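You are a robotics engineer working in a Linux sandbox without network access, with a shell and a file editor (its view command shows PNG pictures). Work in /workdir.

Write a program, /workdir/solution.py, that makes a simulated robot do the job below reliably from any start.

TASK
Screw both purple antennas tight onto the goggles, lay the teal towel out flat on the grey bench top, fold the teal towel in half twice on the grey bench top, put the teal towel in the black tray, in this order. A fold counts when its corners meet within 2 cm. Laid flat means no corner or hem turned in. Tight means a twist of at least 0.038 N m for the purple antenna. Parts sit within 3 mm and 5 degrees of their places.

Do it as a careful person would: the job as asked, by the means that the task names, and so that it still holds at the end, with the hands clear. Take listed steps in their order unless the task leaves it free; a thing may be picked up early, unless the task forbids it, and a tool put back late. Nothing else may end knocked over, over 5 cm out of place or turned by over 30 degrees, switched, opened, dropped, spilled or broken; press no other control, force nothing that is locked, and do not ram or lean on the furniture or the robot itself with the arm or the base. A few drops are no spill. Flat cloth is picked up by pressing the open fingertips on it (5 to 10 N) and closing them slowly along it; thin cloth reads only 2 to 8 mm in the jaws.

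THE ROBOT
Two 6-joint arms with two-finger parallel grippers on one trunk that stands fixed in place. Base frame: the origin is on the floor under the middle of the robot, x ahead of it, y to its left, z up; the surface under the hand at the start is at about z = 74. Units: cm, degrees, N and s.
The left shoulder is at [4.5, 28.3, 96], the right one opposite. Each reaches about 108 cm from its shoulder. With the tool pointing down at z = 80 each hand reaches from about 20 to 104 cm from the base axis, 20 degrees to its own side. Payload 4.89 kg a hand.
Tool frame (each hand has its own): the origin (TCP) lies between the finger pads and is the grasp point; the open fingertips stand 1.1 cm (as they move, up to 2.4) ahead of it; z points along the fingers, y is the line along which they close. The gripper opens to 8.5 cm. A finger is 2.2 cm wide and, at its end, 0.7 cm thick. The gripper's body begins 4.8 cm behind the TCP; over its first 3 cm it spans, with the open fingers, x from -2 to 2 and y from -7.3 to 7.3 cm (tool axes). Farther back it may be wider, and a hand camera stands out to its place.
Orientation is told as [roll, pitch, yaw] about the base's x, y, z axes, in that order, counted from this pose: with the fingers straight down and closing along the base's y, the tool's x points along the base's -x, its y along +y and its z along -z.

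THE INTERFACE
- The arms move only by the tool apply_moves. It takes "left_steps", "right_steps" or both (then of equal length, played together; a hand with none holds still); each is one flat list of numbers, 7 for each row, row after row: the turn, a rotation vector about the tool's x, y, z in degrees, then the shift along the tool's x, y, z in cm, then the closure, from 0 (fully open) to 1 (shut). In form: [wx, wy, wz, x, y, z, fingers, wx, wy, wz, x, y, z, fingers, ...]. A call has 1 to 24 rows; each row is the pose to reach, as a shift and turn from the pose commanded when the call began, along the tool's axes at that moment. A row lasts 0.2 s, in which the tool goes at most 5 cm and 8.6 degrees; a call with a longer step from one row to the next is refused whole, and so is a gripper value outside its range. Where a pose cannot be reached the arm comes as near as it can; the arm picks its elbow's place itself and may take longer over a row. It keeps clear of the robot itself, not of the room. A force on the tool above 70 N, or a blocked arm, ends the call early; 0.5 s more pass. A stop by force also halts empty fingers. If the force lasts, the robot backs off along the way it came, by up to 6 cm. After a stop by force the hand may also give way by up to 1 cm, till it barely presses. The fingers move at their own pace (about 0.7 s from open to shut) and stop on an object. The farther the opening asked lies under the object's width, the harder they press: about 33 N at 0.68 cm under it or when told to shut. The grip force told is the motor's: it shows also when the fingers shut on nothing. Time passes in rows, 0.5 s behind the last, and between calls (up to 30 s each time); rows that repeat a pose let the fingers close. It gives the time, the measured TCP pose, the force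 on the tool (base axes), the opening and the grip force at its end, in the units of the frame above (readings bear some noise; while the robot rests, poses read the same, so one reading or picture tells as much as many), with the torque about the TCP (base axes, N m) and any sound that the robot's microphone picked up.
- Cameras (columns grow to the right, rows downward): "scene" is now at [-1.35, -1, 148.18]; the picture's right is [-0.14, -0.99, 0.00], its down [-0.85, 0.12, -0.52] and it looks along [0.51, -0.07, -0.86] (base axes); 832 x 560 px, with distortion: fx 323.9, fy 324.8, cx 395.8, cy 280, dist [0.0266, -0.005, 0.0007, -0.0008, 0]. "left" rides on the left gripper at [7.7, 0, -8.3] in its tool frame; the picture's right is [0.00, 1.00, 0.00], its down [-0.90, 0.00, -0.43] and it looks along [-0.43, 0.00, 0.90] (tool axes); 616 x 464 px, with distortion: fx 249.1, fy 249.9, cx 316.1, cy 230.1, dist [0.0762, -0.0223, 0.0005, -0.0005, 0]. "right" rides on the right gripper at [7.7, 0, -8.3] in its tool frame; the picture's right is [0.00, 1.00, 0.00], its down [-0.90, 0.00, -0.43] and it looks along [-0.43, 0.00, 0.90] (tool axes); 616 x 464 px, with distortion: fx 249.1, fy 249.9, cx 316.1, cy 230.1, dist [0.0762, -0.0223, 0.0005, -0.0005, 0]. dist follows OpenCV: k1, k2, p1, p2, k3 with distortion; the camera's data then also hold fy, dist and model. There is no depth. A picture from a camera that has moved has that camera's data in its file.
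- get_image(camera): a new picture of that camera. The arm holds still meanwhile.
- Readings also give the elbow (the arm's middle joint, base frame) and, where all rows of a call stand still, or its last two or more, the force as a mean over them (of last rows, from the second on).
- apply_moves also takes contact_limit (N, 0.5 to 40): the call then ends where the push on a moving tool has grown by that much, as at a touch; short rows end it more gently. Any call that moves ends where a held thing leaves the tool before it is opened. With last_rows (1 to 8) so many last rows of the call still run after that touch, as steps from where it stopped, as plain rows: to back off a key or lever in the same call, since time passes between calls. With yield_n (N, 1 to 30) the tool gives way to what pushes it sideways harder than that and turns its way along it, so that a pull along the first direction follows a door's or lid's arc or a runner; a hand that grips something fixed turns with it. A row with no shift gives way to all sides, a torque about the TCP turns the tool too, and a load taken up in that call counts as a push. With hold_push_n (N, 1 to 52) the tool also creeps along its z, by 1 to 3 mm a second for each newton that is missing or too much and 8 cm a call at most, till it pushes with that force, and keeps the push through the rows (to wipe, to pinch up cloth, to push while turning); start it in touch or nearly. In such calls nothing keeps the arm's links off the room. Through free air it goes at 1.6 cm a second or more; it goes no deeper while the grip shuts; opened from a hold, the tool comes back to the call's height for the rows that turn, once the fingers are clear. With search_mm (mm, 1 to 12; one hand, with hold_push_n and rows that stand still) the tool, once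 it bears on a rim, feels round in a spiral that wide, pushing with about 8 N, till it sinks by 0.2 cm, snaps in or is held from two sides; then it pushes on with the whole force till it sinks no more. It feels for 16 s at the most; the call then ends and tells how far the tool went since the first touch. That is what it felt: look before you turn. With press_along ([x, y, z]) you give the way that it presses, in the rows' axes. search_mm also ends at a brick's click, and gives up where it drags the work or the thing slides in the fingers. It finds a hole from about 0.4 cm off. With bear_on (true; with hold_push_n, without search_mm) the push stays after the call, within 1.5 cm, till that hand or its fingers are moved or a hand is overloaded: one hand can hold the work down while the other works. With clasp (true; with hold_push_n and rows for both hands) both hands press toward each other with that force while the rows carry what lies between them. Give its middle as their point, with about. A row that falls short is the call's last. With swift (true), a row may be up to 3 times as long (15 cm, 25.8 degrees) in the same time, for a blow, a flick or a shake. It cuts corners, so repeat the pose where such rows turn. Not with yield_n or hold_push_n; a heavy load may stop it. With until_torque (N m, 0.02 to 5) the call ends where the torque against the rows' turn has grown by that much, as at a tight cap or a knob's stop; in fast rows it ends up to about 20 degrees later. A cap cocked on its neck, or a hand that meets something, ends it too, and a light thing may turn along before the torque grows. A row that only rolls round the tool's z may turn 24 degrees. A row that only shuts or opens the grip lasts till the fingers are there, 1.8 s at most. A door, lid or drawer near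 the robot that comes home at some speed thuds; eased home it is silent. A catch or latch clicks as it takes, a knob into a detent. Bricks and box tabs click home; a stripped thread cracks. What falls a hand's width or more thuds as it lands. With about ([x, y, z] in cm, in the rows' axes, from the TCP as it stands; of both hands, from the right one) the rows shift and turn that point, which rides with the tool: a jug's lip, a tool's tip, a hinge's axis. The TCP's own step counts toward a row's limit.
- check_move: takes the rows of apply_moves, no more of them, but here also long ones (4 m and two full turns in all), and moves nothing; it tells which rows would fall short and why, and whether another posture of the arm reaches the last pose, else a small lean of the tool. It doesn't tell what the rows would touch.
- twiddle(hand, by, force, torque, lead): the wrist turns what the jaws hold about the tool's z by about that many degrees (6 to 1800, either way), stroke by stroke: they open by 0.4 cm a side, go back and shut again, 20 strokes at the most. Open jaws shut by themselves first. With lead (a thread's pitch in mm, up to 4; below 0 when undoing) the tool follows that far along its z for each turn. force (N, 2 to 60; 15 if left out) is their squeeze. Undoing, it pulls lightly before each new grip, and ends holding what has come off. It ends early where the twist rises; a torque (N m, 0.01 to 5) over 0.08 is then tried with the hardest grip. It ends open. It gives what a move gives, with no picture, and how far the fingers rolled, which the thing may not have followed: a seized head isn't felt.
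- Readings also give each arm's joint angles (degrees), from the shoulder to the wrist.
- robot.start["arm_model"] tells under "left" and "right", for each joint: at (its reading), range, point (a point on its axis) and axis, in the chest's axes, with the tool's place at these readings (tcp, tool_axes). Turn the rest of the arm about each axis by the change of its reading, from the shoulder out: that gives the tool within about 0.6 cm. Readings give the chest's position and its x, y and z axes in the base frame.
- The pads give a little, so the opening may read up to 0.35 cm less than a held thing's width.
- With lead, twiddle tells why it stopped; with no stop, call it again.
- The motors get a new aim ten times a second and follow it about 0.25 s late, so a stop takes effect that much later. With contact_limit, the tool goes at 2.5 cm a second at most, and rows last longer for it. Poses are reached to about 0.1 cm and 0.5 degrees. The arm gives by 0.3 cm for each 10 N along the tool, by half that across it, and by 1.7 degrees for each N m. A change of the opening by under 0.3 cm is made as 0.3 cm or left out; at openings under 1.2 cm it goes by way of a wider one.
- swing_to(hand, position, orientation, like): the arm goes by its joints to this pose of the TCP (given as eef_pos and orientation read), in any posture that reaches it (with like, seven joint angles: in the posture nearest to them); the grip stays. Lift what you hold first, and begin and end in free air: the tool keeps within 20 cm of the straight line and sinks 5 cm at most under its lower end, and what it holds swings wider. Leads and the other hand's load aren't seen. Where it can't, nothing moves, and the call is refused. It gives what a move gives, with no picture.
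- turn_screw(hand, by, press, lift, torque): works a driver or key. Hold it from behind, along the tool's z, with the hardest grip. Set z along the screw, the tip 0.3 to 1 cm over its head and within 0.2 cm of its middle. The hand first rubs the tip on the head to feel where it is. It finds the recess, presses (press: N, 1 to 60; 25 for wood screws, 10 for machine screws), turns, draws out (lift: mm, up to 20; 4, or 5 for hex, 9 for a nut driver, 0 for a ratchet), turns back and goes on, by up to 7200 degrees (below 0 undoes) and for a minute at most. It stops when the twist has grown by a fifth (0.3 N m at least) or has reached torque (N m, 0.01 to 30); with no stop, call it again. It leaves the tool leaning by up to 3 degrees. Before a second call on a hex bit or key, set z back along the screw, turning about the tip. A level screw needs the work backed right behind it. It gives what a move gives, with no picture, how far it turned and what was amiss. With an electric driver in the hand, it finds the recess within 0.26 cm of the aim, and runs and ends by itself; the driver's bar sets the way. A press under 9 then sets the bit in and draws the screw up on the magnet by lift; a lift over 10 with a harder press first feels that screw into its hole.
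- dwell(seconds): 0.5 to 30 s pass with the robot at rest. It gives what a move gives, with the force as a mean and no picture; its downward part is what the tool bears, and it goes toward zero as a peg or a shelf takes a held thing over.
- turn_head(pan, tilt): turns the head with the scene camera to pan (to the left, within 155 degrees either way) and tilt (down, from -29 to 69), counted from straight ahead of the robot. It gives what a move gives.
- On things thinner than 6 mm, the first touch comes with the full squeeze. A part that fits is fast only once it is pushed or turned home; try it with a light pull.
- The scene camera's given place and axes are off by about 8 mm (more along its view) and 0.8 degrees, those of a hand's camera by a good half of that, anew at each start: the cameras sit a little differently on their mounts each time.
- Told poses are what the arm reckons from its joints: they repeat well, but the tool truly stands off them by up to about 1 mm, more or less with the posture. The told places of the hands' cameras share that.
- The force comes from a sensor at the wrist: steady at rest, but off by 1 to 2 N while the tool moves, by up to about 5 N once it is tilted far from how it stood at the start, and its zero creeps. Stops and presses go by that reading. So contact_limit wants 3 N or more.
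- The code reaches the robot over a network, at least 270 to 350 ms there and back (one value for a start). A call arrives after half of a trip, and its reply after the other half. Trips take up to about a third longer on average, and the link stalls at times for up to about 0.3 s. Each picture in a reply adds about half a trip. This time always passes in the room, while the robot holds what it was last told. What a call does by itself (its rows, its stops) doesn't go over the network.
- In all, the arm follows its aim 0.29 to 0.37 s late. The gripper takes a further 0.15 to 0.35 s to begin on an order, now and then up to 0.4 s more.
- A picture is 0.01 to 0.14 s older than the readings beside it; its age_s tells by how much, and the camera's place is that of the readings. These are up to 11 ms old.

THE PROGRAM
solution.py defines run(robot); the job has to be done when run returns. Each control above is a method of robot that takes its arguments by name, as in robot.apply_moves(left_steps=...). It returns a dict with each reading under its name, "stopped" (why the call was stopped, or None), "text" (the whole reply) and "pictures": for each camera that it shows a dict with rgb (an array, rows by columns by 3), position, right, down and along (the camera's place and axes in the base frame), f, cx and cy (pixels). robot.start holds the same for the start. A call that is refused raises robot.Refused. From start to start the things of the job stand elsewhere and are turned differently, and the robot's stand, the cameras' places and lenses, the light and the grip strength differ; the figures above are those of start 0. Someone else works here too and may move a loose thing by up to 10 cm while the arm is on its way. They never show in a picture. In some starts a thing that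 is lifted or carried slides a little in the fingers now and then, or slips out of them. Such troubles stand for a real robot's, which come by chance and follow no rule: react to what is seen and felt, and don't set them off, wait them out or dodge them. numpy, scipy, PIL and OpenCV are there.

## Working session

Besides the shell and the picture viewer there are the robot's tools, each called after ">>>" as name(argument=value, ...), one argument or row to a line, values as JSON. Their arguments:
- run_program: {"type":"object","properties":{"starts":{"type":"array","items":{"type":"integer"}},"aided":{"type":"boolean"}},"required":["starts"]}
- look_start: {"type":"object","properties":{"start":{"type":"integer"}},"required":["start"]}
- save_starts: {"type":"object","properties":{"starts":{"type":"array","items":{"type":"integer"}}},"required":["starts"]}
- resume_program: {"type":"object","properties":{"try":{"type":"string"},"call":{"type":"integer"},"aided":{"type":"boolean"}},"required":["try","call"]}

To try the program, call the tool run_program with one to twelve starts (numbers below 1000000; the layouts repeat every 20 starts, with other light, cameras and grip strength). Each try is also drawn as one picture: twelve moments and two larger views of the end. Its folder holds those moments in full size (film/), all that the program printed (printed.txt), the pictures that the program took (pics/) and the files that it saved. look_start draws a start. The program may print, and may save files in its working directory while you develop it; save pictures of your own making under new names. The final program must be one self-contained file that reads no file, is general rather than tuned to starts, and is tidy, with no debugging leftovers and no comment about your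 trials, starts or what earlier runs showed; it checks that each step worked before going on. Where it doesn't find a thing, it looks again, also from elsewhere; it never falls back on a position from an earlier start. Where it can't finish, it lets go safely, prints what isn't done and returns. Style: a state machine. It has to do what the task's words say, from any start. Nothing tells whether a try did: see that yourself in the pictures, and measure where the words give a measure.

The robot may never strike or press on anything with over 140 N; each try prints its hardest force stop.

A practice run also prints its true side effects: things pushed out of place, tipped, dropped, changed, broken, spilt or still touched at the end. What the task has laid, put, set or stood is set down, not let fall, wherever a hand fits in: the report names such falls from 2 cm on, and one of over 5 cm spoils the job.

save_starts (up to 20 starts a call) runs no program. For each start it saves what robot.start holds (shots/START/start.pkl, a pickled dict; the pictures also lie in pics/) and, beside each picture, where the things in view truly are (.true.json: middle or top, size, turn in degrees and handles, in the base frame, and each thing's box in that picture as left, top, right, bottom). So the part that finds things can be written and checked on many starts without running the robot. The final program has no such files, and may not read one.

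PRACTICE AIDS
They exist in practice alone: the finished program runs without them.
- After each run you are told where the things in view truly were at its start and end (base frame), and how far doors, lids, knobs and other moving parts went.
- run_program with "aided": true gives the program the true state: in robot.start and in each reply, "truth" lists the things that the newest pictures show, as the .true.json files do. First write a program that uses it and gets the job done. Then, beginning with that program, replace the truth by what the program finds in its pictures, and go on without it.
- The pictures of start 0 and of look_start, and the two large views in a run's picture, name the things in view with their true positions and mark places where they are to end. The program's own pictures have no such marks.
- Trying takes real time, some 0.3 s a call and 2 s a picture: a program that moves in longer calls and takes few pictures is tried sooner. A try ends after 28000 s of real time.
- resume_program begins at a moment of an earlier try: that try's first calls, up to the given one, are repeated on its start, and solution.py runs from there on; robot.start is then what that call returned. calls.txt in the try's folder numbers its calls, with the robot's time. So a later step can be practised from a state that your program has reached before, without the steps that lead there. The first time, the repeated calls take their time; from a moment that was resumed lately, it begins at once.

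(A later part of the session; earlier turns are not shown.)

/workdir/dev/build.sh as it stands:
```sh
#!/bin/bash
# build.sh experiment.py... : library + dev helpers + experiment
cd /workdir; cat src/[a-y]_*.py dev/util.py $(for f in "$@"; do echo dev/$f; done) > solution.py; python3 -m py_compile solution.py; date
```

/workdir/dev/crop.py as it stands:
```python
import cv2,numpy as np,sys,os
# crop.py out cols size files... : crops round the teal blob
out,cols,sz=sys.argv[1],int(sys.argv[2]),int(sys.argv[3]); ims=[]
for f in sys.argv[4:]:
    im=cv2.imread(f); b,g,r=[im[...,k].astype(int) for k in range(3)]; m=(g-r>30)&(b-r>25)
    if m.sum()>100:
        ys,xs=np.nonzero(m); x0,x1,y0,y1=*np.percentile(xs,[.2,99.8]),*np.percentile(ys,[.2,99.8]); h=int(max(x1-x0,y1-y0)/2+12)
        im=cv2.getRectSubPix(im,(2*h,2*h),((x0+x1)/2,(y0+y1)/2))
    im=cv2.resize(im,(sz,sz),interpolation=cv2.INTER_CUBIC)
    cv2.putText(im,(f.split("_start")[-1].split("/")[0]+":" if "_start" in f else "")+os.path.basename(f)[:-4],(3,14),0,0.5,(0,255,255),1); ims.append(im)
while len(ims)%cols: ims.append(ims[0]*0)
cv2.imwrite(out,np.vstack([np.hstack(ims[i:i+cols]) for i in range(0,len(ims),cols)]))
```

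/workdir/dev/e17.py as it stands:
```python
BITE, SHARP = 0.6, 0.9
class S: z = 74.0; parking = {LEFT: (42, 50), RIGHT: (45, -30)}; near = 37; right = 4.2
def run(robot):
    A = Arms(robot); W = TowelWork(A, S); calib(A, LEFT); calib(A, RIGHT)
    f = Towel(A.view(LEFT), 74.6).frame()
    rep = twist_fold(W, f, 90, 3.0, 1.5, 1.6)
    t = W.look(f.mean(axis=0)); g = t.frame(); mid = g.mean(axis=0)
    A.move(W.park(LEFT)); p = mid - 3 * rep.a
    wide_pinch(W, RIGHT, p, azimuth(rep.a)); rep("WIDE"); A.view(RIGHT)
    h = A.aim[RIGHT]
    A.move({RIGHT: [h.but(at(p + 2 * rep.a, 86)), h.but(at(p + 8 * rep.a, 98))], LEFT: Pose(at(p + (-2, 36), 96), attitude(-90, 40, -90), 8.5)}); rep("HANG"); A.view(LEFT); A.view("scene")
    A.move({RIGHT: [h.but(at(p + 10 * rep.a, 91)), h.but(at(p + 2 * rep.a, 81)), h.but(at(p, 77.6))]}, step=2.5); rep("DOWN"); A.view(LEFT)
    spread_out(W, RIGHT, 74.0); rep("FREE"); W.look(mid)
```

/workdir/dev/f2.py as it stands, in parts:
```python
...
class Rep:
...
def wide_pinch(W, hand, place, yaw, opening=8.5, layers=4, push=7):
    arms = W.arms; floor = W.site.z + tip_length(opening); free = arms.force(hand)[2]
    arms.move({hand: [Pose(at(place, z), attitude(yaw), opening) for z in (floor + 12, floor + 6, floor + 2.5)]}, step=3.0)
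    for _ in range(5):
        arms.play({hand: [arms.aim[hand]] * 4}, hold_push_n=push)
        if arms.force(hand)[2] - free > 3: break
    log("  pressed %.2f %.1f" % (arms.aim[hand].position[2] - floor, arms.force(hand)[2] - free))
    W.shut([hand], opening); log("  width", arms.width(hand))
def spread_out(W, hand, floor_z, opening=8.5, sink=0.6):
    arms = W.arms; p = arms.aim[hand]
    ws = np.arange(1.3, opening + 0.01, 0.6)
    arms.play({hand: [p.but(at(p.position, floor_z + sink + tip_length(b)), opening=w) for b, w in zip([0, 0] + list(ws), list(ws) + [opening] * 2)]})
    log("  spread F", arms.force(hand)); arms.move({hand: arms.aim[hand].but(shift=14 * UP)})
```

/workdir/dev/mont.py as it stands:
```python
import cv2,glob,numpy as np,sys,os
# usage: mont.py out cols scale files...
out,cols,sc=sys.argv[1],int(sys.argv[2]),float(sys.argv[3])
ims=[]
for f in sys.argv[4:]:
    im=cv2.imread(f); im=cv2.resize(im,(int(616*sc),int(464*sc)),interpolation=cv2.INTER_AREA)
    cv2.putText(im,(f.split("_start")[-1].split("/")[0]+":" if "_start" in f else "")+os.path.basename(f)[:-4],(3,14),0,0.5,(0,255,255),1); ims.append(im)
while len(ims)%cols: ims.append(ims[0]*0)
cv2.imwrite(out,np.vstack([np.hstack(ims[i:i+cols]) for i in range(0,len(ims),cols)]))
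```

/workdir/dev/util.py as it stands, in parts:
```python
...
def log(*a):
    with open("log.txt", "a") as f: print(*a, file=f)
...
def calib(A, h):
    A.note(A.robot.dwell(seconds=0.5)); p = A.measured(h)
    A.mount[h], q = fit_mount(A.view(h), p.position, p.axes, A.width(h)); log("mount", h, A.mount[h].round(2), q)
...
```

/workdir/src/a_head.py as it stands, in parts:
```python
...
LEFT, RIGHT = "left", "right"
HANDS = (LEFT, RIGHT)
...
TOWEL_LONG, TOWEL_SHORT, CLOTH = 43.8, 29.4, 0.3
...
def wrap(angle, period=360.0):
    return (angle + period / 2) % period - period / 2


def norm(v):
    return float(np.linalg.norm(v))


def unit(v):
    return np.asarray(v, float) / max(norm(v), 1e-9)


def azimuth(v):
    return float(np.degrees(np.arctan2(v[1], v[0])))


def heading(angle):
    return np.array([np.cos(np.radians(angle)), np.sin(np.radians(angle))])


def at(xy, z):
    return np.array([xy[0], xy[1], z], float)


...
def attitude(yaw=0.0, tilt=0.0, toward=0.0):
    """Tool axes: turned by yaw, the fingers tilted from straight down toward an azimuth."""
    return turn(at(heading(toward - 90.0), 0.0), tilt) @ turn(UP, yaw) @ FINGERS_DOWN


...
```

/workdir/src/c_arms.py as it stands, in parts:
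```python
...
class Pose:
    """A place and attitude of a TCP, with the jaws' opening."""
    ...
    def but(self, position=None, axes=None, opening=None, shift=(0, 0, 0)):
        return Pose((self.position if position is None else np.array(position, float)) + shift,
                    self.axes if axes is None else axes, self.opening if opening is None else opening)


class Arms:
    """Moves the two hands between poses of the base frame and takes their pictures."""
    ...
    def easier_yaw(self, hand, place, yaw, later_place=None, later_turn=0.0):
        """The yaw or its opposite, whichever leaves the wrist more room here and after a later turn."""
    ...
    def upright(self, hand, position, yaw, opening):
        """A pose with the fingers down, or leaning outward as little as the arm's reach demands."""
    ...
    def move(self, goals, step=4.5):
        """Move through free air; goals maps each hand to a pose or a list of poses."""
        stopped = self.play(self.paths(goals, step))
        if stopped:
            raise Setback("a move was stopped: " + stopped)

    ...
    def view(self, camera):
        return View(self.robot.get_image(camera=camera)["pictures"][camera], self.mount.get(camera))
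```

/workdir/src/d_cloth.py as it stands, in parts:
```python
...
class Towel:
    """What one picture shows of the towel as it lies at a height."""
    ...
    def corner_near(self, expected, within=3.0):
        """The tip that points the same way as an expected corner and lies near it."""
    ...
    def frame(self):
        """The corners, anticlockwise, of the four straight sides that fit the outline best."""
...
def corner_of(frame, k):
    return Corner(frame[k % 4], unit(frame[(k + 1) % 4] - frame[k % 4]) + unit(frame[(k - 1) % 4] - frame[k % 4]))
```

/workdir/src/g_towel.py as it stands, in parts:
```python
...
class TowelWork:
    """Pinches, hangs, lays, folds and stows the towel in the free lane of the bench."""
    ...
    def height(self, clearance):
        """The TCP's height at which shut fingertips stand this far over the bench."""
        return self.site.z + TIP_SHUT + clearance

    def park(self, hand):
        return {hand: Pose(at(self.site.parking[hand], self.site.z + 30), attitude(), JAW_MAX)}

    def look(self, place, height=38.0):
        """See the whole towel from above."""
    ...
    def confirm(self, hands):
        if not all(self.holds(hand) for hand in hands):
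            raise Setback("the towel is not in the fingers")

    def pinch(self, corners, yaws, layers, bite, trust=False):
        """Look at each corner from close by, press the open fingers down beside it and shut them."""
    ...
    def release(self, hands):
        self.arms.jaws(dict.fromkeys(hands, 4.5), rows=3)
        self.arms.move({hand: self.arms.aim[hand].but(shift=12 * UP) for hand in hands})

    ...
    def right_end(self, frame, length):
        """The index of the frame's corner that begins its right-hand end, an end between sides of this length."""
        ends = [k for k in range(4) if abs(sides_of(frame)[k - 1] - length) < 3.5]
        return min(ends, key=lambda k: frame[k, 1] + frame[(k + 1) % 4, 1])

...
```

```bash
cd /workdir; d=runs/019_start8; grep -E "^(STOP|PINCH)" $d/log.txt | cut -c1-900; ls $d/pics; python3 dev/mont.py v/a.png 3 0.8 $(ls $d/pics/*.png | tail -3)
```

```text
PINCH [('left', array([45.7,  4.1]), 0.4), ('right', array([67.1,  4.2]), 0.47)] t 207.9 ([[46.3, 5.0, 76.7], [45.4, 33.4, 75.0], [45.0, 33.6, 74.3], [46.1, 4.7, 76.4]], 0.49, 78.1)
STOP the arm fell short t: 224.2 | left_eef_pos: [46.65, 29.5, 81.84] | left_orientation: [1.1, -0.7, -43.5] | left_ft_force: [24.4, 3.5, 1.1] | left_torque: [0.12, -0.28, 0.35] | left_gripper_width: 0.6 | left_grasp_force: 24.8 | left_joint angles: [-1.1, 9.8, 0.0, 135.0, 146.1, 90.3, -44.6] | left_elbow: [13.22, 41.4, 137.89] | right_eef_pos: [62.19, 28.55, 81.84] | right_orientation: [-0.3, 3.3, -131.9] | right_ft_force: [-24.2, -4.6, -0.9] | right_torque: [-0.06, 0.15, 0.64] | right_gripper_width: 0.25 | right_grasp_force: 24.6 | right_joint angles: [42.8, 67.3, 0.0, 33.0, 103.6, 89.4, 174.7] | right_elbow: [34.31, -14.9, 112.4] | right hand out of reach, approached as far as the arm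 can: row 3 (row 3: joint 6 at its end (1 is at the shoulder); short by 1.1 cm and 2.0 degrees) | left joints allow a turn about the tool's z of: [130.0, -220.0] | right joints allow a turn about the tool
113_left.json
113_left.png
116_left.json
116_left.png
118_right.json
118_right.png
119_left.json
119_left.png
122_left.json
122_left.png
123_right.json
123_right.png
132_left.json
132_left.png
```

View /workdir/v/a.png

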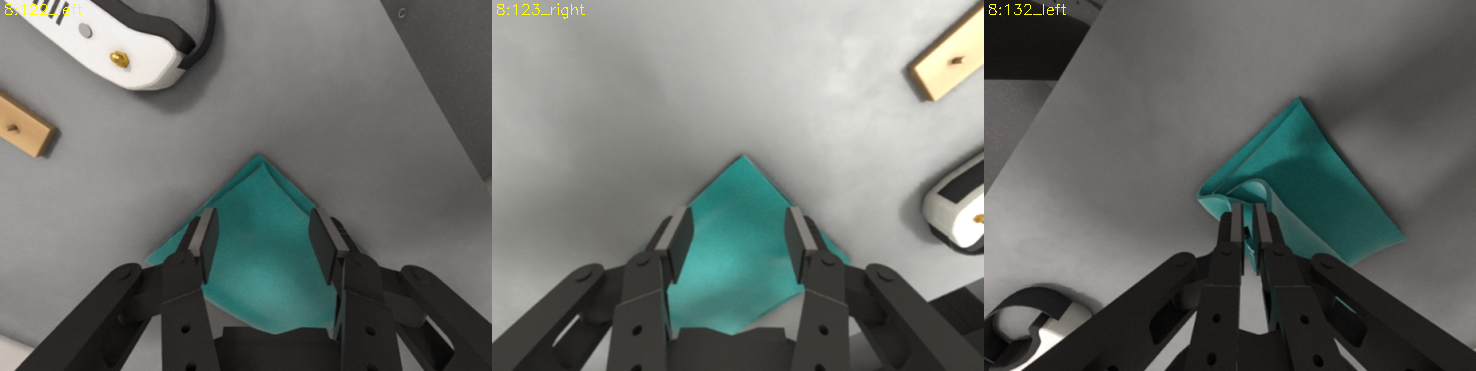

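```bash
cd /workdir; sed -i 's/twist_fold(W, f, 90, 3.0, 1.5, 1.6)/twist_fold(W, f, 90, 3.0, 1.2, 1.6, hands=[LEFT])/' dev/e17.py; dev/build.sh f2.py e17.py
```

```text
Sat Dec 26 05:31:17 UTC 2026
```

>>> resume_program(
  try="013_start8",
  call=86,
  aided=true,
)

```text
start 8: the program ran to its end; ended at 259 s after 36 calls; force stops 0; side effects: none; picture: runs/020_start8/film.png
truly, at the start (base frame, cm): video goggles middle [43.9, -14.4, 76.6], turned 91.0 degrees; purple antenna middle [68.0, -19.1, 74.8], turned -11.0 degrees; purple antenna middle [59.5, -23.6, 75.4], turned 4.0 degrees; teal towel middle [51.7, 3.7, 76.6], its own corners [[50.4, 6.2, 74.3], [44.9, -5.7, 74.4], [57.4, -6.0, 78.8], [44.0, 16.4, 74.3]], 24% lying open; grey bench top top [64.9, 26.0, 74.0], turned -90.0 degrees; black tray top [48.9, -41.8, 74.4], turned -90.0 degrees; black tray middle [48.9, -41.8, 75.7], turned -90.0 degrees; antenna holder middle [60.7, -17.4, 74.9], turned -88.0 degrees
truly, at the end (base frame, cm): video goggles middle [43.9, -14.4, 76.6], turned 91.0 degrees; purple antenna middle [68.0, -19.1, 74.8], turned -11.0 degrees; purple antenna middle [59.5, -23.6, 75.4], turned 4.0 degrees; teal towel middle [55.0, 24.7, 76.4], its own corners [[45.5, 29.6, 76.4], [49.2, 27.0, 74.5], [50.1, 26.2, 74.3], [44.9, 29.1, 75.9]], 20% lying open; grey bench top top [64.9, 26.0, 74.0], turned -90.0 degrees; black tray top [48.9, -41.8, 74.4], turned -90.0 degrees; black tray middle [48.9, -41.8, 75.7], turned -90.0 degrees; antenna holder middle [60.7, -17.4, 74.9], turned -88.0 degrees
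```

```bash
cd /workdir; d=$(ls -d runs/* | tail -1); echo $d; grep -vE "^(LOOK|PINCH|mount)" $d/log.txt | cut -c1-220; python3 dev/crop.py v/a.png 5 310 $(ls $d/pics/*.png | tail -9)
```

```text
runs/020_start8
START C(0.2 0.2 0.3) D(-0.0 0.6 1.1) B(-28.5 0.9 0.9) A(-29.4 0.7 0.3) max 29.6 (0.52, 75.5) F 0.4
  pressed ['0.04 10.2'] 199.9
  shut ['-0.02 10.0'] 203.9
PQ left 2 1.0 ang 90 w 0.60 along 0.2 lat 0.1 z -1.7
GRIP C(0.1 0.2 0.3) D(-0.0 0.5 1.0) B(-28.4 1.4 2.8) A(-28.8 1.2 2.5) max 28.9 (0.5, 78.0) F 1.0
MID C(0.4 0.4 0.3) D(0.3 0.7 1.1) B(-8.4 1.0 9.8) A(-8.1 0.8 9.4) max 8.8 (0.34, 84.7) F 1.0
SET C(0.5 0.4 0.3) D(0.4 0.6 0.9) B(-1.2 1.3 2.4) A(-1.0 1.0 2.0) max 1.9 (0.3, 78.6) F 0.6
FOLD2 C(0.4 0.4 0.3) D(0.4 0.6 1.0) B(-1.7 1.4 3.6) A(-1.8 1.2 3.0) max 2.3 (0.31, 78.6) F 0.6
  pressed 2.06 3.2
  shut ['2.15 5.3'] 235.8
  width 2.4
WIDE C(-3.8 -0.3 0.3) D(-3.8 -0.1 0.9) B(-3.3 3.9 4.2) A(-3.8 2.3 4.8) max 4.2 (0.22, 82.5) F 0.2
HANG C(-8.1 8.3 13.4) D(-6.9 8.9 14.2) B(-3.4 12.1 21.2) A(-3.9 10.5 21.9) max 6.1 (0.13, 99.6) F 2.2
DOWN C(-7.4 5.0 0.1) D(-6.6 4.0 0.3) B(-2.6 5.9 2.4) A(-3.2 2.9 3.0) max 5.0 (0.16, 80.4) F 2.4
  spread F [-0.8 -0.3  5.9]
FREE C(-7.3 5.3 0.3) D(-6.5 4.4 0.5) B(-3.8 0.7 2.4) A(-4.3 0.1 1.9) max 6.0 (0.2, 80.6) F 2.8
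```

View /workdir/v/a.png

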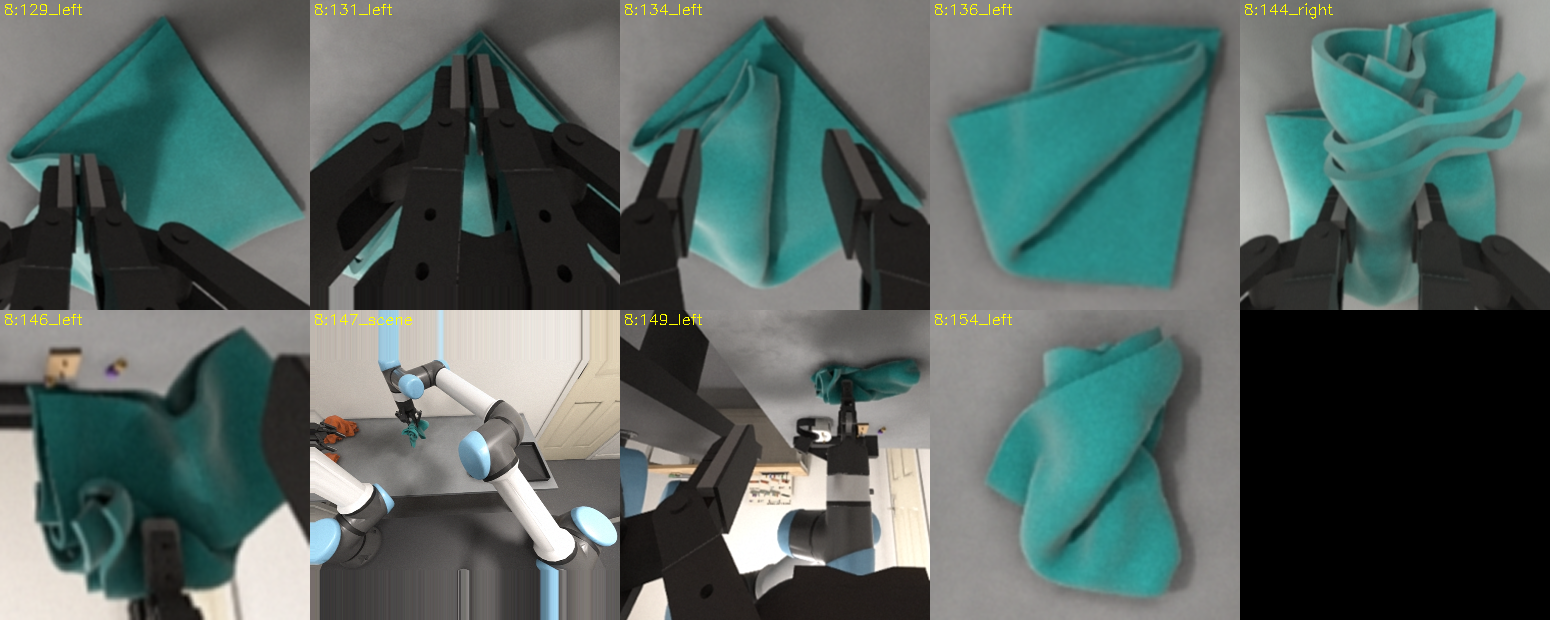

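```bash
cd /workdir; cat >> dev/f2.py <<'EOF'
def twist_fold2(W, frame, twist=90, rtwist=0, slack=4.5, short=6.5, back=0.3, low=1.2, length=TOWEL_SHORT, bite=1.0, side=0.3, pics=True):
    arms, site = W.arms, W.site
    k = W.right_end(frame, length)
    corners = {LEFT: corner_of(frame, k), RIGHT: corner_of(frame, k + 1)}
    yaws = {hand: azimuth(corner.inward) for hand, corner in corners.items()}
    way, across = unit(frame[k - 1] - frame[k] + frame[(k + 2) % 4] - frame[(k + 1) % 4]), unit(frame[(k + 1) % 4] - frame[k])
    rep = Rep(arms, frame[k - 1], way, across); rep("START")
    W.pinch(corners, yaws, 2, bite); rep("GRIP")
    first = {hand: arms.aim[hand].position[:2] for hand in corners}
    sense = np.sign(np.cross(way, across))
    def lp(shift, clearance, part): return arms.upright(LEFT, at(first[LEFT] + shift, W.height(clearance)), yaws[LEFT] + sense * twist * part, 0.0)
    def rp(run, clearance, inward, part): return arms.upright(RIGHT, at(first[RIGHT] + run * way - inward * across, W.height(clearance)), yaws[RIGHT] - sense * rtwist * part, 0.0)
    arms.move({LEFT: [lp(u * way, c, p) for u, c, p in ((2, 5.5, 0), (6, 10, 0.1), (11, 12.5, 0.35), (16, 11.5, 0.7), (20, 9, 1))],
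               RIGHT: [rp(u, c, slack * s, p) for u, c, s, p in ((2, 5.5, 0.1, 0), (6, 10, 0.4, 0.1), (11, 12.5, 0.8, 0.35), (16, 11.5, 1, 0.7), (20, 9, 1, 1))]}, step=2.5)
    W.confirm(HANDS)
    tip = Towel(arms.view(LEFT), site.z + 2 * CLOTH).corner_near(corner_of(frame, k - 1)).tip; rep("MID")
    end = tip - back * way + side * across - first[LEFT]
    arms.move({LEFT: lp(end - 4 * way, 5.5, 1), RIGHT: rp(length - 0.7 - short, 4.0, slack, 1)}, step=2.0); rep("RSET")
    W.release([RIGHT])
    if pics: arms.view(RIGHT)
    rep("RFREE")
    arms.move({LEFT: [lp(end - 1.5 * way, low + 2, 1), lp(end, low, 1)]}, step=1.5); rep("SET")
    W.release([LEFT]); rep("FOLD2")
    if pics: arms.view(LEFT)
    return rep
EOF
cat > dev/e17.py <<'EOF'
BITE, SHARP = 0.6, 0.9
class S: z = 74.0; parking = {LEFT: (42, 50), RIGHT: (45, -30)}; near = 37; right = 4.2
def run(robot):
    A = Arms(robot); W = TowelWork(A, S); calib(A, LEFT); calib(A, RIGHT)
    f = Towel(A.view(LEFT), 74.6).frame()
    rep = twist_fold2(W, f)
    t = W.look(f.mean(axis=0)); g = t.frame(); mid = g.mean(axis=0)
    A.move(W.park(LEFT)); p = mid - 0 * rep.a
    wide_pinch(W, RIGHT, p, azimuth(rep.a)); rep("WIDE"); A.view(RIGHT)
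    h = A.aim[RIGHT]
    A.move({RIGHT: [h.but(at(p, 86)), h.but(at(p, 94))], LEFT: Pose(at(p + (-2, 30), 92), attitude(90, 40, -90), 8.5)}); rep("HANG"); A.view(LEFT)
    A.move({RIGHT: [h.but(at(p, 81)), h.but(at(p, 77.6))]}, step=2.5); rep("DOWN"); A.view(LEFT)
    spread_out(W, RIGHT, 74.0); rep("FREE"); W.look(mid)
EOF
dev/build.sh f2.py e17.py; cat > dev/last.sh <<'EOF'
#!/bin/bash
cd /workdir; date; d=$(ls -d runs/* | tail -1); echo $d; grep -vE "^(LOOK|PINCH|mount|PQ|  shut)" $d/log.txt | cut -c1-${2:-200}; python3 dev/crop.py v/a.png ${3:-5} ${4:-310} $(ls $d/pics/*.png | tail -$1)
EOF
chmod +x dev/last.sh
```

```text
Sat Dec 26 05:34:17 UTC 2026
```

>>> resume_program(
  try="013_start8",
  call=86,
  aided=true,
)

```text
start 8: the program ran to its end; ended at 270 s after 41 calls; force stops 0; side effects: none; picture: runs/021_start8/film.png
truly, at the start (base frame, cm): video goggles middle [43.9, -14.4, 76.6], turned 91.0 degrees; purple antenna middle [68.0, -19.1, 74.8], turned -11.0 degrees; purple antenna middle [59.5, -23.6, 75.4], turned 4.0 degrees; teal towel middle [51.7, 3.7, 76.6], its own corners [[50.4, 6.2, 74.3], [44.9, -5.7, 74.4], [57.4, -6.0, 78.8], [44.0, 16.4, 74.3]], 24% lying open; grey bench top top [64.9, 26.0, 74.0], turned -90.0 degrees; black tray top [48.9, -41.8, 74.4], turned -90.0 degrees; black tray middle [48.9, -41.8, 75.7], turned -90.0 degrees; antenna holder middle [60.7, -17.4, 74.9], turned -88.0 degrees
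truly, at the end (base frame, cm): video goggles middle [43.9, -14.4, 76.6], turned 91.0 degrees; purple antenna middle [68.0, -19.1, 74.8], turned -11.0 degrees; purple antenna middle [59.5, -23.6, 75.4], turned 4.0 degrees; teal towel middle [55.4, 26.9, 76.0], its own corners [[47.1, 32.7, 75.4], [47.5, 33.8, 75.3], [49.1, 30.6, 74.3], [44.6, 29.2, 74.5]], 22% lying open; grey bench top top [64.9, 26.0, 74.0], turned -90.0 degrees; black tray top [48.9, -41.8, 74.4], turned -90.0 degrees; black tray middle [48.9, -41.8, 75.7], turned -90.0 degrees; antenna holder middle [60.7, -17.4, 74.9], turned -88.0 degrees
```

```bash
cd /workdir; dev/last.sh 8 200 4 350
```

```text
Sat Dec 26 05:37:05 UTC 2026
runs/021_start8
START C(0.2 0.2 0.3) D(-0.0 0.6 1.1) B(-28.5 0.9 0.9) A(-29.4 0.7 0.3) max 29.6 (0.52, 75.5) F 0.2
  pressed ['0.04 9.5', '0.11 7.0'] 202.4
GRIP C(0.1 0.2 0.3) D(-0.0 0.5 1.0) B(-28.4 1.4 2.8) A(-28.7 1.2 2.4) max 28.8 (0.48, 78.1) F 1.2
MID C(0.2 0.2 0.3) D(-0.0 0.6 1.1) B(-8.8 1.1 9.8) A(-8.5 0.9 9.4) max 9.0 (0.27, 84.9) F 0.3
RSET C(0.2 0.2 0.3) D(-0.0 0.6 1.1) B(-4.6 1.0 6.3) A(-4.4 0.8 5.9) max 4.9 (0.26, 81.7) F 0.5
RFREE C(0.2 0.2 0.3) D(-0.0 0.6 1.1) B(-4.6 1.0 6.3) A(-4.4 0.8 5.9) max 4.9 (0.27, 81.7) F 0.4
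SET C(0.7 0.4 0.3) D(0.6 0.7 0.9) B(-0.7 0.9 2.0) A(-0.4 0.7 1.6) max 1.5 (0.26, 79.0) F 0.7
FOLD2 C(0.7 0.4 0.3) D(0.6 0.7 1.0) B(0.5 1.6 2.6) A(-0.4 1.6 1.9) max 1.6 (0.26, 79.7) F 1.0
  pressed 1.57 4.5
  width 1.88
WIDE C(0.6 2.7 0.3) D(0.6 2.9 0.9) B(0.4 2.5 1.7) A(-1.5 0.6 2.3) max 3.2 (0.18, 81.6) F 0.7
HANG C(-3.4 5.0 8.1) D(-2.7 5.0 9.6) B(-1.4 3.2 12.7) A(-2.2 0.3 14.5) max 4.8 (0.14, 95.3) F 2.9
DOWN C(-3.1 4.4 0.2) D(0.3 3.4 1.5) B(-0.8 2.4 1.3) A(-4.2 -0.5 0.9) max 6.0 (0.18, 80.2) F 2.6
  spread F [-1.4 -2.1 10.1]
FREE C(-2.9 4.3 0.3) D(0.3 2.7 1.3) B(-0.8 2.3 1.4) A(-4.2 -0.2 0.5) max 5.4 (0.22, 79.8) F 2.6
```

View /workdir/v/a.png

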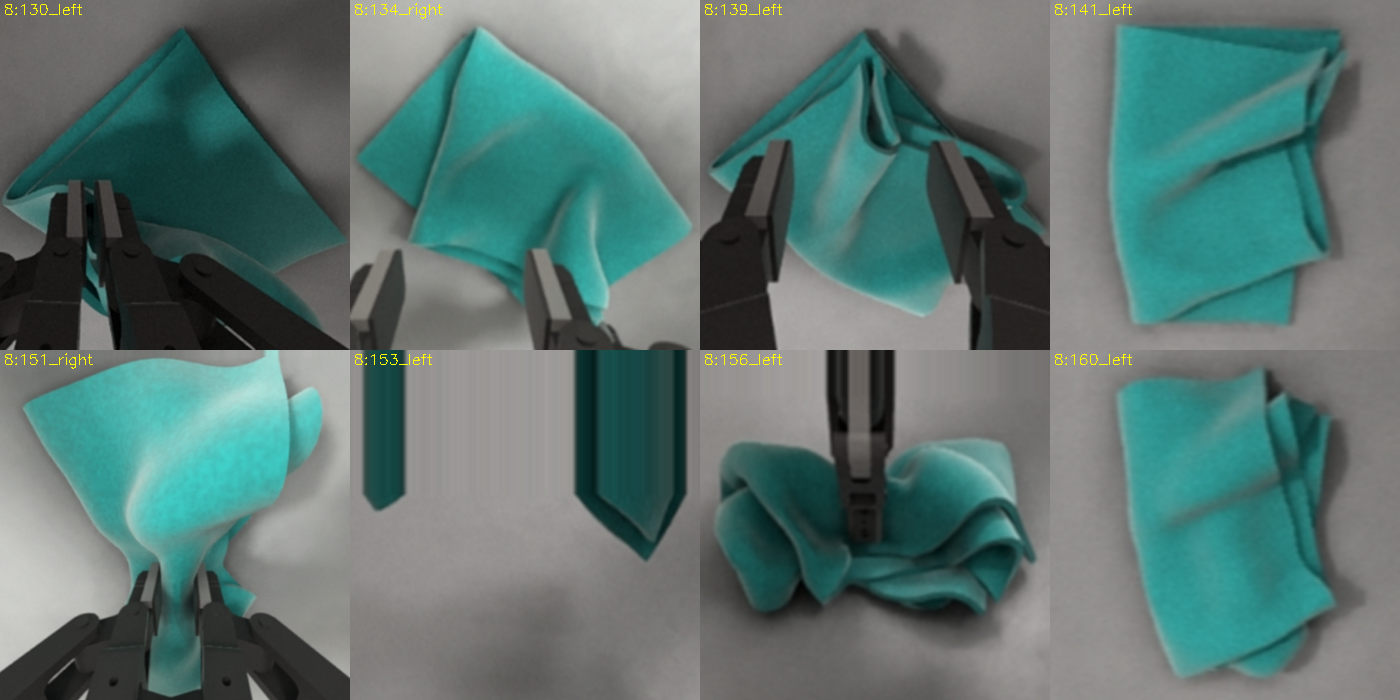

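```bash
cd /workdir; cat >> dev/f2.py <<'EOF'
def twist_fold3(W, frame, twist=90, back=0.3, low=1.2, side=0.0, length=TOWEL_SHORT, bite=1.0, hold=(8.0, 5.5, 6.0), fin=((8.0, 2.5, 6.0), (7.0, 1.5, 3.5)), pics=True):
    arms, site = W.arms, W.site
    k = W.right_end(frame, length)
    corners = {LEFT: corner_of(frame, k), RIGHT: corner_of(frame, k + 1)}
    yaws = {hand: azimuth(corner.inward) for hand, corner in corners.items()}
    way, across = unit(frame[k - 1] - frame[k] + frame[(k + 2) % 4] - frame[(k + 1) % 4]), unit(frame[(k + 1) % 4] - frame[k])
    rep = Rep(arms, frame[k - 1], way, across); rep("START")
    W.pinch(corners, yaws, 2, bite); rep("GRIP")
    first = {hand: arms.aim[hand].position[:2] for hand in corners}
    sense = np.sign(np.cross(way, across))
    def lp(shift, clearance, part): return arms.upright(LEFT, at(first[LEFT] + shift, W.height(clearance)), yaws[LEFT] + sense * twist * part, 0.0)
    def rp(short, inward, clearance): return arms.upright(RIGHT, at(first[RIGHT] + (length - 0.7 - short) * way - inward * across, W.height(clearance)), yaws[RIGHT], 0.0)
    arms.move({LEFT: [lp(u * way, c, p) for u, c, p in ((2, 5.5, 0), (6, 10, 0.1), (11, 12.5, 0.35), (16, 11.5, 0.7), (20, 9, 1))],
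               RIGHT: [rp(28.7 - u, hold[1] * s, c) for u, c, s in ((2, 5.5, 0.1), (6, 10, 0.4), (11, 12.5, 0.7), (15, 11.5, 0.9), (18, 10, 1))]}, step=2.5)
    W.confirm(HANDS)
    tip = Towel(arms.view(LEFT), site.z + 2 * CLOTH).corner_near(corner_of(frame, k - 1)).tip; rep("MID")
    end = tip - back * way + side * across - first[LEFT]
    arms.move({LEFT: [lp(end - 4 * way, 5.5, 1), lp(end - 1.5 * way, low + 2, 1), lp(end, low, 1)], RIGHT: rp(*hold)}, step=2.0); rep("SET")
    W.release([LEFT]); rep("LFREE")
    if pics: arms.view(LEFT)
    arms.move({RIGHT: [rp(*s) for s in fin]}, step=1.2); rep("RSET")
    if pics: arms.view(LEFT)
    W.release([RIGHT]); rep("FOLD2")
    if pics: arms.view(LEFT)
    return rep
def stow2(W, frame, rep, bite=2.2, low=1.0, pics=True):
    arms, site = W.arms, W.site
    k = int(np.argmin(np.linalg.norm(frame - rep.o, axis=1)))
    corner, diagonal = corner_of(frame, k), frame[(k + 2) % 4] - frame[k]
    long_side = max((frame[(k + 1) % 4] - frame[k], frame[k - 1] - frame[k]), key=norm)
    turning = wrap(site.tray_heading + 180.0 - azimuth(long_side))
    trail = heading(azimuth(diagonal) + turning); length = norm(diagonal)
    end = site.tray - (length / 2 - 0.5 - bite) * trail
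    yaw = arms.easier_yaw(RIGHT, corner.tip, azimuth(corner.inward), end, turning)
    arms.move(W.park(LEFT))
    W.pinch({RIGHT: corner}, {RIGHT: yaw}, 4, bite)
    rep.o, rep.w, rep.a = arms.aim[RIGHT].position[:2], corner.inward, heading(azimuth(corner.inward) + 90); rep("SGRIP")
    if pics: arms.view(RIGHT)
    here, start = arms.aim[RIGHT].position[:2], end + (length - 4 - bite) * trail
    def pose(place, clearance, angle): return arms.upright(RIGHT, at(place, W.height(clearance)), angle, 0.0)
    arms.move({RIGHT: [pose(here + 0.3 * diagonal, 0.6 * length, yaw), pose(here + 0.5 * diagonal, length + 12, yaw),
                       pose(start, length + 12, yaw + turning), pose(start, length + 1, yaw + turning)]}, step=3.5)
    W.confirm([RIGHT])
    arms.move({RIGHT: [pose(start - 6 * trail, length - 6, yaw + turning), pose(end + 3 * trail, 4.5, yaw + turning), pose(end, low, yaw + turning)]}, step=2.5)
    rep.o, rep.w, rep.a = end, trail, heading(azimuth(trail) + 90)
    rep("STOWED"); W.release([RIGHT]); rep("FREE")
    arms.move({RIGHT: arms.upright(RIGHT, at(site.tray - (3, 0), 102), 0, 8.5)}); arms.view(RIGHT)
EOF
cat > dev/e17.py <<'EOF'
BITE, SHARP = 0.6, 0.9
class S: z = 74.0; parking = {LEFT: (42, 50), RIGHT: (45, -30)}; near = 37; right = 4.2; tray = np.array([48.9, -41.8]); tray_heading = 0.0
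def run(robot):
    A = Arms(robot); W = TowelWork(A, S); calib(A, LEFT); calib(A, RIGHT)
    f = Towel(A.view(LEFT), 74.6).frame()
    rep = twist_fold3(W, f)
    t = W.look(f.mean(axis=0)); stow2(W, t.frame(), rep)
EOF
dev/build.sh f2.py e17.py
```

```text
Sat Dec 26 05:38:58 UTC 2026
```

>>> resume_program(
  try="013_start8",
  call=86,
  aided=true,
)

```text
start 8: the program ran to its end; ended at 276 s after 43 calls; force stops 0; side effects: none; picture: runs/022_start8/film.png
truly, at the start (base frame, cm): video goggles middle [43.9, -14.4, 76.6], turned 91.0 degrees; purple antenna middle [68.0, -19.1, 74.8], turned -11.0 degrees; purple antenna middle [59.5, -23.6, 75.4], turned 4.0 degrees; teal towel middle [51.7, 3.7, 76.6], its own corners [[50.4, 6.2, 74.3], [44.9, -5.7, 74.4], [57.4, -6.0, 78.8], [44.0, 16.4, 74.3]], 24% lying open; grey bench top top [64.9, 26.0, 74.0], turned -90.0 degrees; black tray top [48.9, -41.8, 74.4], turned -90.0 degrees; black tray middle [48.9, -41.8, 75.7], turned -90.0 degrees; antenna holder middle [60.7, -17.4, 74.9], turned -88.0 degrees
truly, at the end (base frame, cm): video goggles middle [43.9, -14.4, 76.6], turned 91.0 degrees; purple antenna middle [68.0, -19.1, 74.8], turned -11.0 degrees; purple antenna middle [59.5, -23.6, 75.4], turned 4.0 degrees; teal towel middle [50.0, -42.0, 76.7], its own corners [[59.5, -48.4, 76.2], [60.0, -47.6, 74.7], [58.9, -50.3, 74.7], [56.4, -40.1, 75.9]], 19% lying open; grey bench top top [64.9, 26.0, 74.0], turned -90.0 degrees; black tray middle [48.9, -41.8, 75.7], turned -90.0 degrees; antenna holder middle [60.7, -17.4, 74.9], turned -88.0 degrees
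```

```bash
cd /workdir; dev/last.sh 8 200 4 350
```

```text
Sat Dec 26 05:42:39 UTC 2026
runs/022_start8
START C(0.2 0.2 0.3) D(-0.0 0.6 1.1) B(-28.5 0.9 0.9) A(-29.4 0.7 0.3) max 29.6 (0.52, 75.5) F 0.4
  pressed ['0.05 9.8', '0.13 2.7'] 202.6
  pressed ['0.06 5.8', '0.11 5.8'] 204.4
GRIP C(0.1 0.2 0.3) D(-0.0 0.5 1.0) B(-28.4 1.4 3.0) A(-28.7 1.2 2.6) max 28.8 (0.48, 78.2) F 0.6
MID C(0.1 0.2 0.3) D(-0.0 0.6 1.1) B(-8.7 1.1 9.7) A(-8.5 0.9 9.3) max 8.8 (0.28, 85.7) F 0.5
SET C(0.9 0.5 0.3) D(0.8 0.7 0.9) B(-0.6 0.6 2.0) A(-0.3 0.4 1.6) max 1.5 (0.26, 81.7) F 1.1
LFREE C(0.9 0.5 0.3) D(0.8 0.7 0.9) B(0.9 2.4 2.9) A(-0.1 1.5 2.0) max 1.9 (0.26, 81.7) F 0.6
RSET C(0.9 0.5 0.3) D(0.8 0.7 0.9) B(1.6 3.1 2.2) A(-0.0 1.5 2.5) max 2.7 (0.27, 79.3) F 0.5
FOLD2 C(0.9 0.5 0.3) D(0.8 0.7 0.9) B(1.7 3.1 2.1) A(-0.0 1.5 2.4) max 2.8 (0.27, 78.5) F 0.6
  pressed ['0.34 2.8'] 246.5
  pressed ['0.23 5.4'] 248.2
SGRIP C(-2.6 -0.2 2.8) D(-1.9 0.3 3.9) B(-1.2 0.2 4.3) A(-0.6 0.0 5.5) max 2.1 (0.23, 81.3) F 0.6
STOWED C(-3.1 0.5 1.4) D(-2.0 0.5 2.9) B(-0.8 0.3 3.4) A(5.5 -5.7 1.9) max 10.6 (0.18, 80.1) F 0.3
FREE C(-2.4 1.3 0.7) D(-1.7 -1.6 0.7) B(-1.8 -0.6 2.2) A(5.5 -5.7 1.9) max 10.5 (0.19, 80.1) F 0.9
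```

View /workdir/v/a.png

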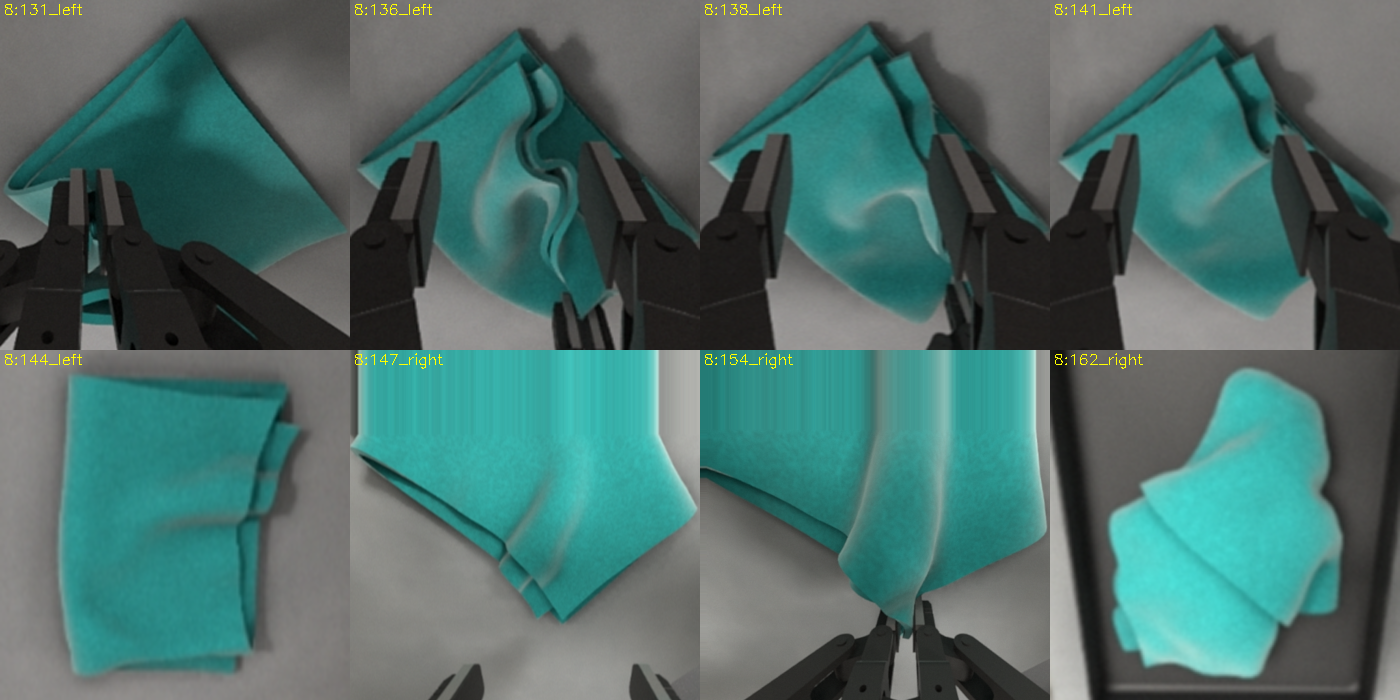

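```bash
cd /workdir; cat >> dev/f2.py <<'EOF'
def stow3(W, frame, rep, depth=3.0, opening=8.5, sink=0.5, pics=True, slant=0.0):
    arms, site = W.arms, W.site
    k = int(np.argmin(np.linalg.norm(frame - rep.o, axis=1)))
    corner, diagonal = corner_of(frame, k), frame[(k + 2) % 4] - frame[k]
    long_side = max((frame[(k + 1) % 4] - frame[k], frame[k - 1] - frame[k]), key=norm)
    turning = wrap(site.tray_heading + 180.0 - azimuth(long_side))
    trail = heading(azimuth(diagonal) + turning); length = norm(diagonal)
    end = site.tray - (length / 2 - 2.0 - depth) * trail
    yaw = arms.easier_yaw(RIGHT, corner.tip, azimuth(corner.inward) + 90, end, turning)
    arms.move(W.park(LEFT))
    rep.o, rep.w, rep.a = corner.tip + depth * corner.inward, corner.inward, heading(azimuth(corner.inward) + 90); rep("BEFORE")
    wide_pinch(W, RIGHT, rep.o, yaw, opening); rep("SGRIP")
    if pics: arms.view(RIGHT)
    here, start = arms.aim[RIGHT].position[:2], end + (length - 8) * trail
    def pose(place, clearance, angle): return arms.upright(RIGHT, at(place, W.height(clearance)), angle, 0.0)
    arms.move({RIGHT: [pose(here + 0.3 * diagonal, 0.5 * length, yaw), pose(here + 0.5 * diagonal, length + 8, yaw),
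                       pose(start, length + 8, yaw + turning), pose(start, length - 3, yaw + turning)]}, step=3.5)
    W.confirm([RIGHT])
    arms.move({RIGHT: [pose(start - 6 * trail, length - 10, yaw + turning), pose(end + 3 * trail, 4.5, yaw + turning), pose(end, 1.8, yaw + turning)]}, step=2.5)
    rep.o, rep.w, rep.a = end, heading(azimuth(corner.inward) + turning), heading(azimuth(corner.inward) + turning + 90)
    rep("STOWED")
    if pics: arms.view(RIGHT)
    spread_out(W, RIGHT, 74.4, opening, sink); rep("FREE")
    arms.move({RIGHT: arms.upright(RIGHT, at(site.tray - (3, 0), 102), 0, 8.5)}); arms.view(RIGHT)
EOF
cat > dev/e17.py <<'EOF'
BITE, SHARP = 0.6, 0.9
class S: z = 74.0; parking = {LEFT: (42, 50), RIGHT: (45, -30)}; near = 37; right = 4.2; tray = np.array([48.9, -41.8]); tray_heading = 0.0
def run(robot):
    A = Arms(robot); W = TowelWork(A, S); calib(A, LEFT); calib(A, RIGHT)
    f = Towel(A.view(LEFT), 74.6).frame()
    rep = twist_fold2(W, f, slack=3.3, side=-0.3, back=0.5)
    t = W.look(f.mean(axis=0)); stow3(W, t.frame(), rep)
EOF
dev/build.sh f2.py e17.py
```

```text
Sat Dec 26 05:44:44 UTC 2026
```

>>> resume_program(
  try="013_start8",
  call=86,
  aided=true,
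)

```text
start 8: the program ran to its end; ended at 288 s after 42 calls; force stops 0; side effects: none; picture: runs/023_start8/film.png
truly, at the start (base frame, cm): video goggles middle [43.9, -14.4, 76.6], turned 91.0 degrees; purple antenna middle [68.0, -19.1, 74.8], turned -11.0 degrees; purple antenna middle [59.5, -23.6, 75.4], turned 4.0 degrees; teal towel middle [51.7, 3.7, 76.6], its own corners [[50.4, 6.2, 74.3], [44.9, -5.7, 74.4], [57.4, -6.0, 78.8], [44.0, 16.4, 74.3]], 24% lying open; grey bench top top [64.9, 26.0, 74.0], turned -90.0 degrees; black tray top [48.9, -41.8, 74.4], turned -90.0 degrees; black tray middle [48.9, -41.8, 75.7], turned -90.0 degrees; antenna holder middle [60.7, -17.4, 74.9], turned -88.0 degrees
truly, at the end (base frame, cm): video goggles middle [43.9, -14.4, 76.6], turned 91.0 degrees; purple antenna middle [68.0, -19.1, 74.8], turned -11.0 degrees; purple antenna middle [59.5, -23.6, 75.4], turned 4.0 degrees; teal towel middle [47.9, -40.6, 76.1], its own corners [[58.6, -47.5, 75.0], [56.1, -47.7, 74.7], [44.9, -31.6, 74.7], [61.4, -43.0, 75.8]], 26% lying open; grey bench top top [64.9, 26.0, 74.0], turned -90.0 degrees; black tray top [48.9, -41.8, 74.4], turned -90.0 degrees; black tray middle [48.9, -41.8, 75.7], turned -90.0 degrees; antenna holder middle [60.7, -17.4, 74.9], turned -88.0 degrees
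```

```bash
cd /workdir; dev/last.sh 6 200 3 400
```

```text
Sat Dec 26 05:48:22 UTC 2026
runs/023_start8
START C(0.2 0.2 0.3) D(-0.0 0.6 1.1) B(-28.5 0.9 0.9) A(-29.4 0.7 0.3) max 29.6 (0.52, 75.5) F 0.4
  pressed ['0.03 9.4', '0.10 7.4'] 202.4
GRIP C(0.1 0.2 0.3) D(-0.0 0.5 1.0) B(-28.5 1.4 2.7) A(-28.7 1.2 2.4) max 28.8 (0.49, 78.0) F 0.9
MID C(0.2 0.2 0.3) D(-0.0 0.6 1.1) B(-8.7 1.0 9.7) A(-8.5 0.9 9.3) max 8.9 (0.27, 84.7) F 0.7
RSET C(0.2 0.2 0.3) D(-0.0 0.6 1.1) B(-4.7 0.4 6.2) A(-4.5 0.2 5.8) max 4.9 (0.26, 81.2) F 0.4
RFREE C(0.2 0.2 0.3) D(-0.0 0.6 1.1) B(-4.7 0.4 6.2) A(-4.5 0.2 5.8) max 4.9 (0.27, 81.2) F 0.6
SET C(0.9 0.5 0.3) D(0.8 0.8 0.9) B(-0.7 0.3 1.9) A(-0.5 0.1 1.5) max 1.6 (0.26, 79.2) F 1.1
FOLD2 C(0.9 0.6 0.3) D(0.8 0.8 0.9) B(-0.6 0.6 3.0) A(-0.8 0.4 2.2) max 1.7 (0.26, 79.7) F 0.9
BEFORE C(-3.3 0.5 0.3) D(-3.1 0.5 0.9) B(-2.3 -0.6 3.0) A(-2.3 -0.9 2.2) max 1.7 (0.26, 79.7) F 0.7
  pressed 1.55 3.4
  width 1.07
SGRIP C(-5.6 1.1 0.3) D(-0.7 0.9 3.1) B(-0.4 -0.2 5.8) A(-1.9 -4.0 8.9) max 6.3 (0.26, 82.9) F 1.1
STOWED C(16.1 -2.4 0.7) D(-0.9 1.2 1.0) B(-0.6 -0.0 3.9) A(-1.2 -5.8 6.6) max 17.6 (0.24, 80.6) F 1.0
  spread F [-0.6  0.2 11.4]
FREE C(17.8 -2.2 0.7) D(-1.6 0.1 0.7) B(-3.2 -1.9 1.0) A(-1.6 -6.9 1.9) max 21.0 (0.26, 79.4) F 0.9
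```

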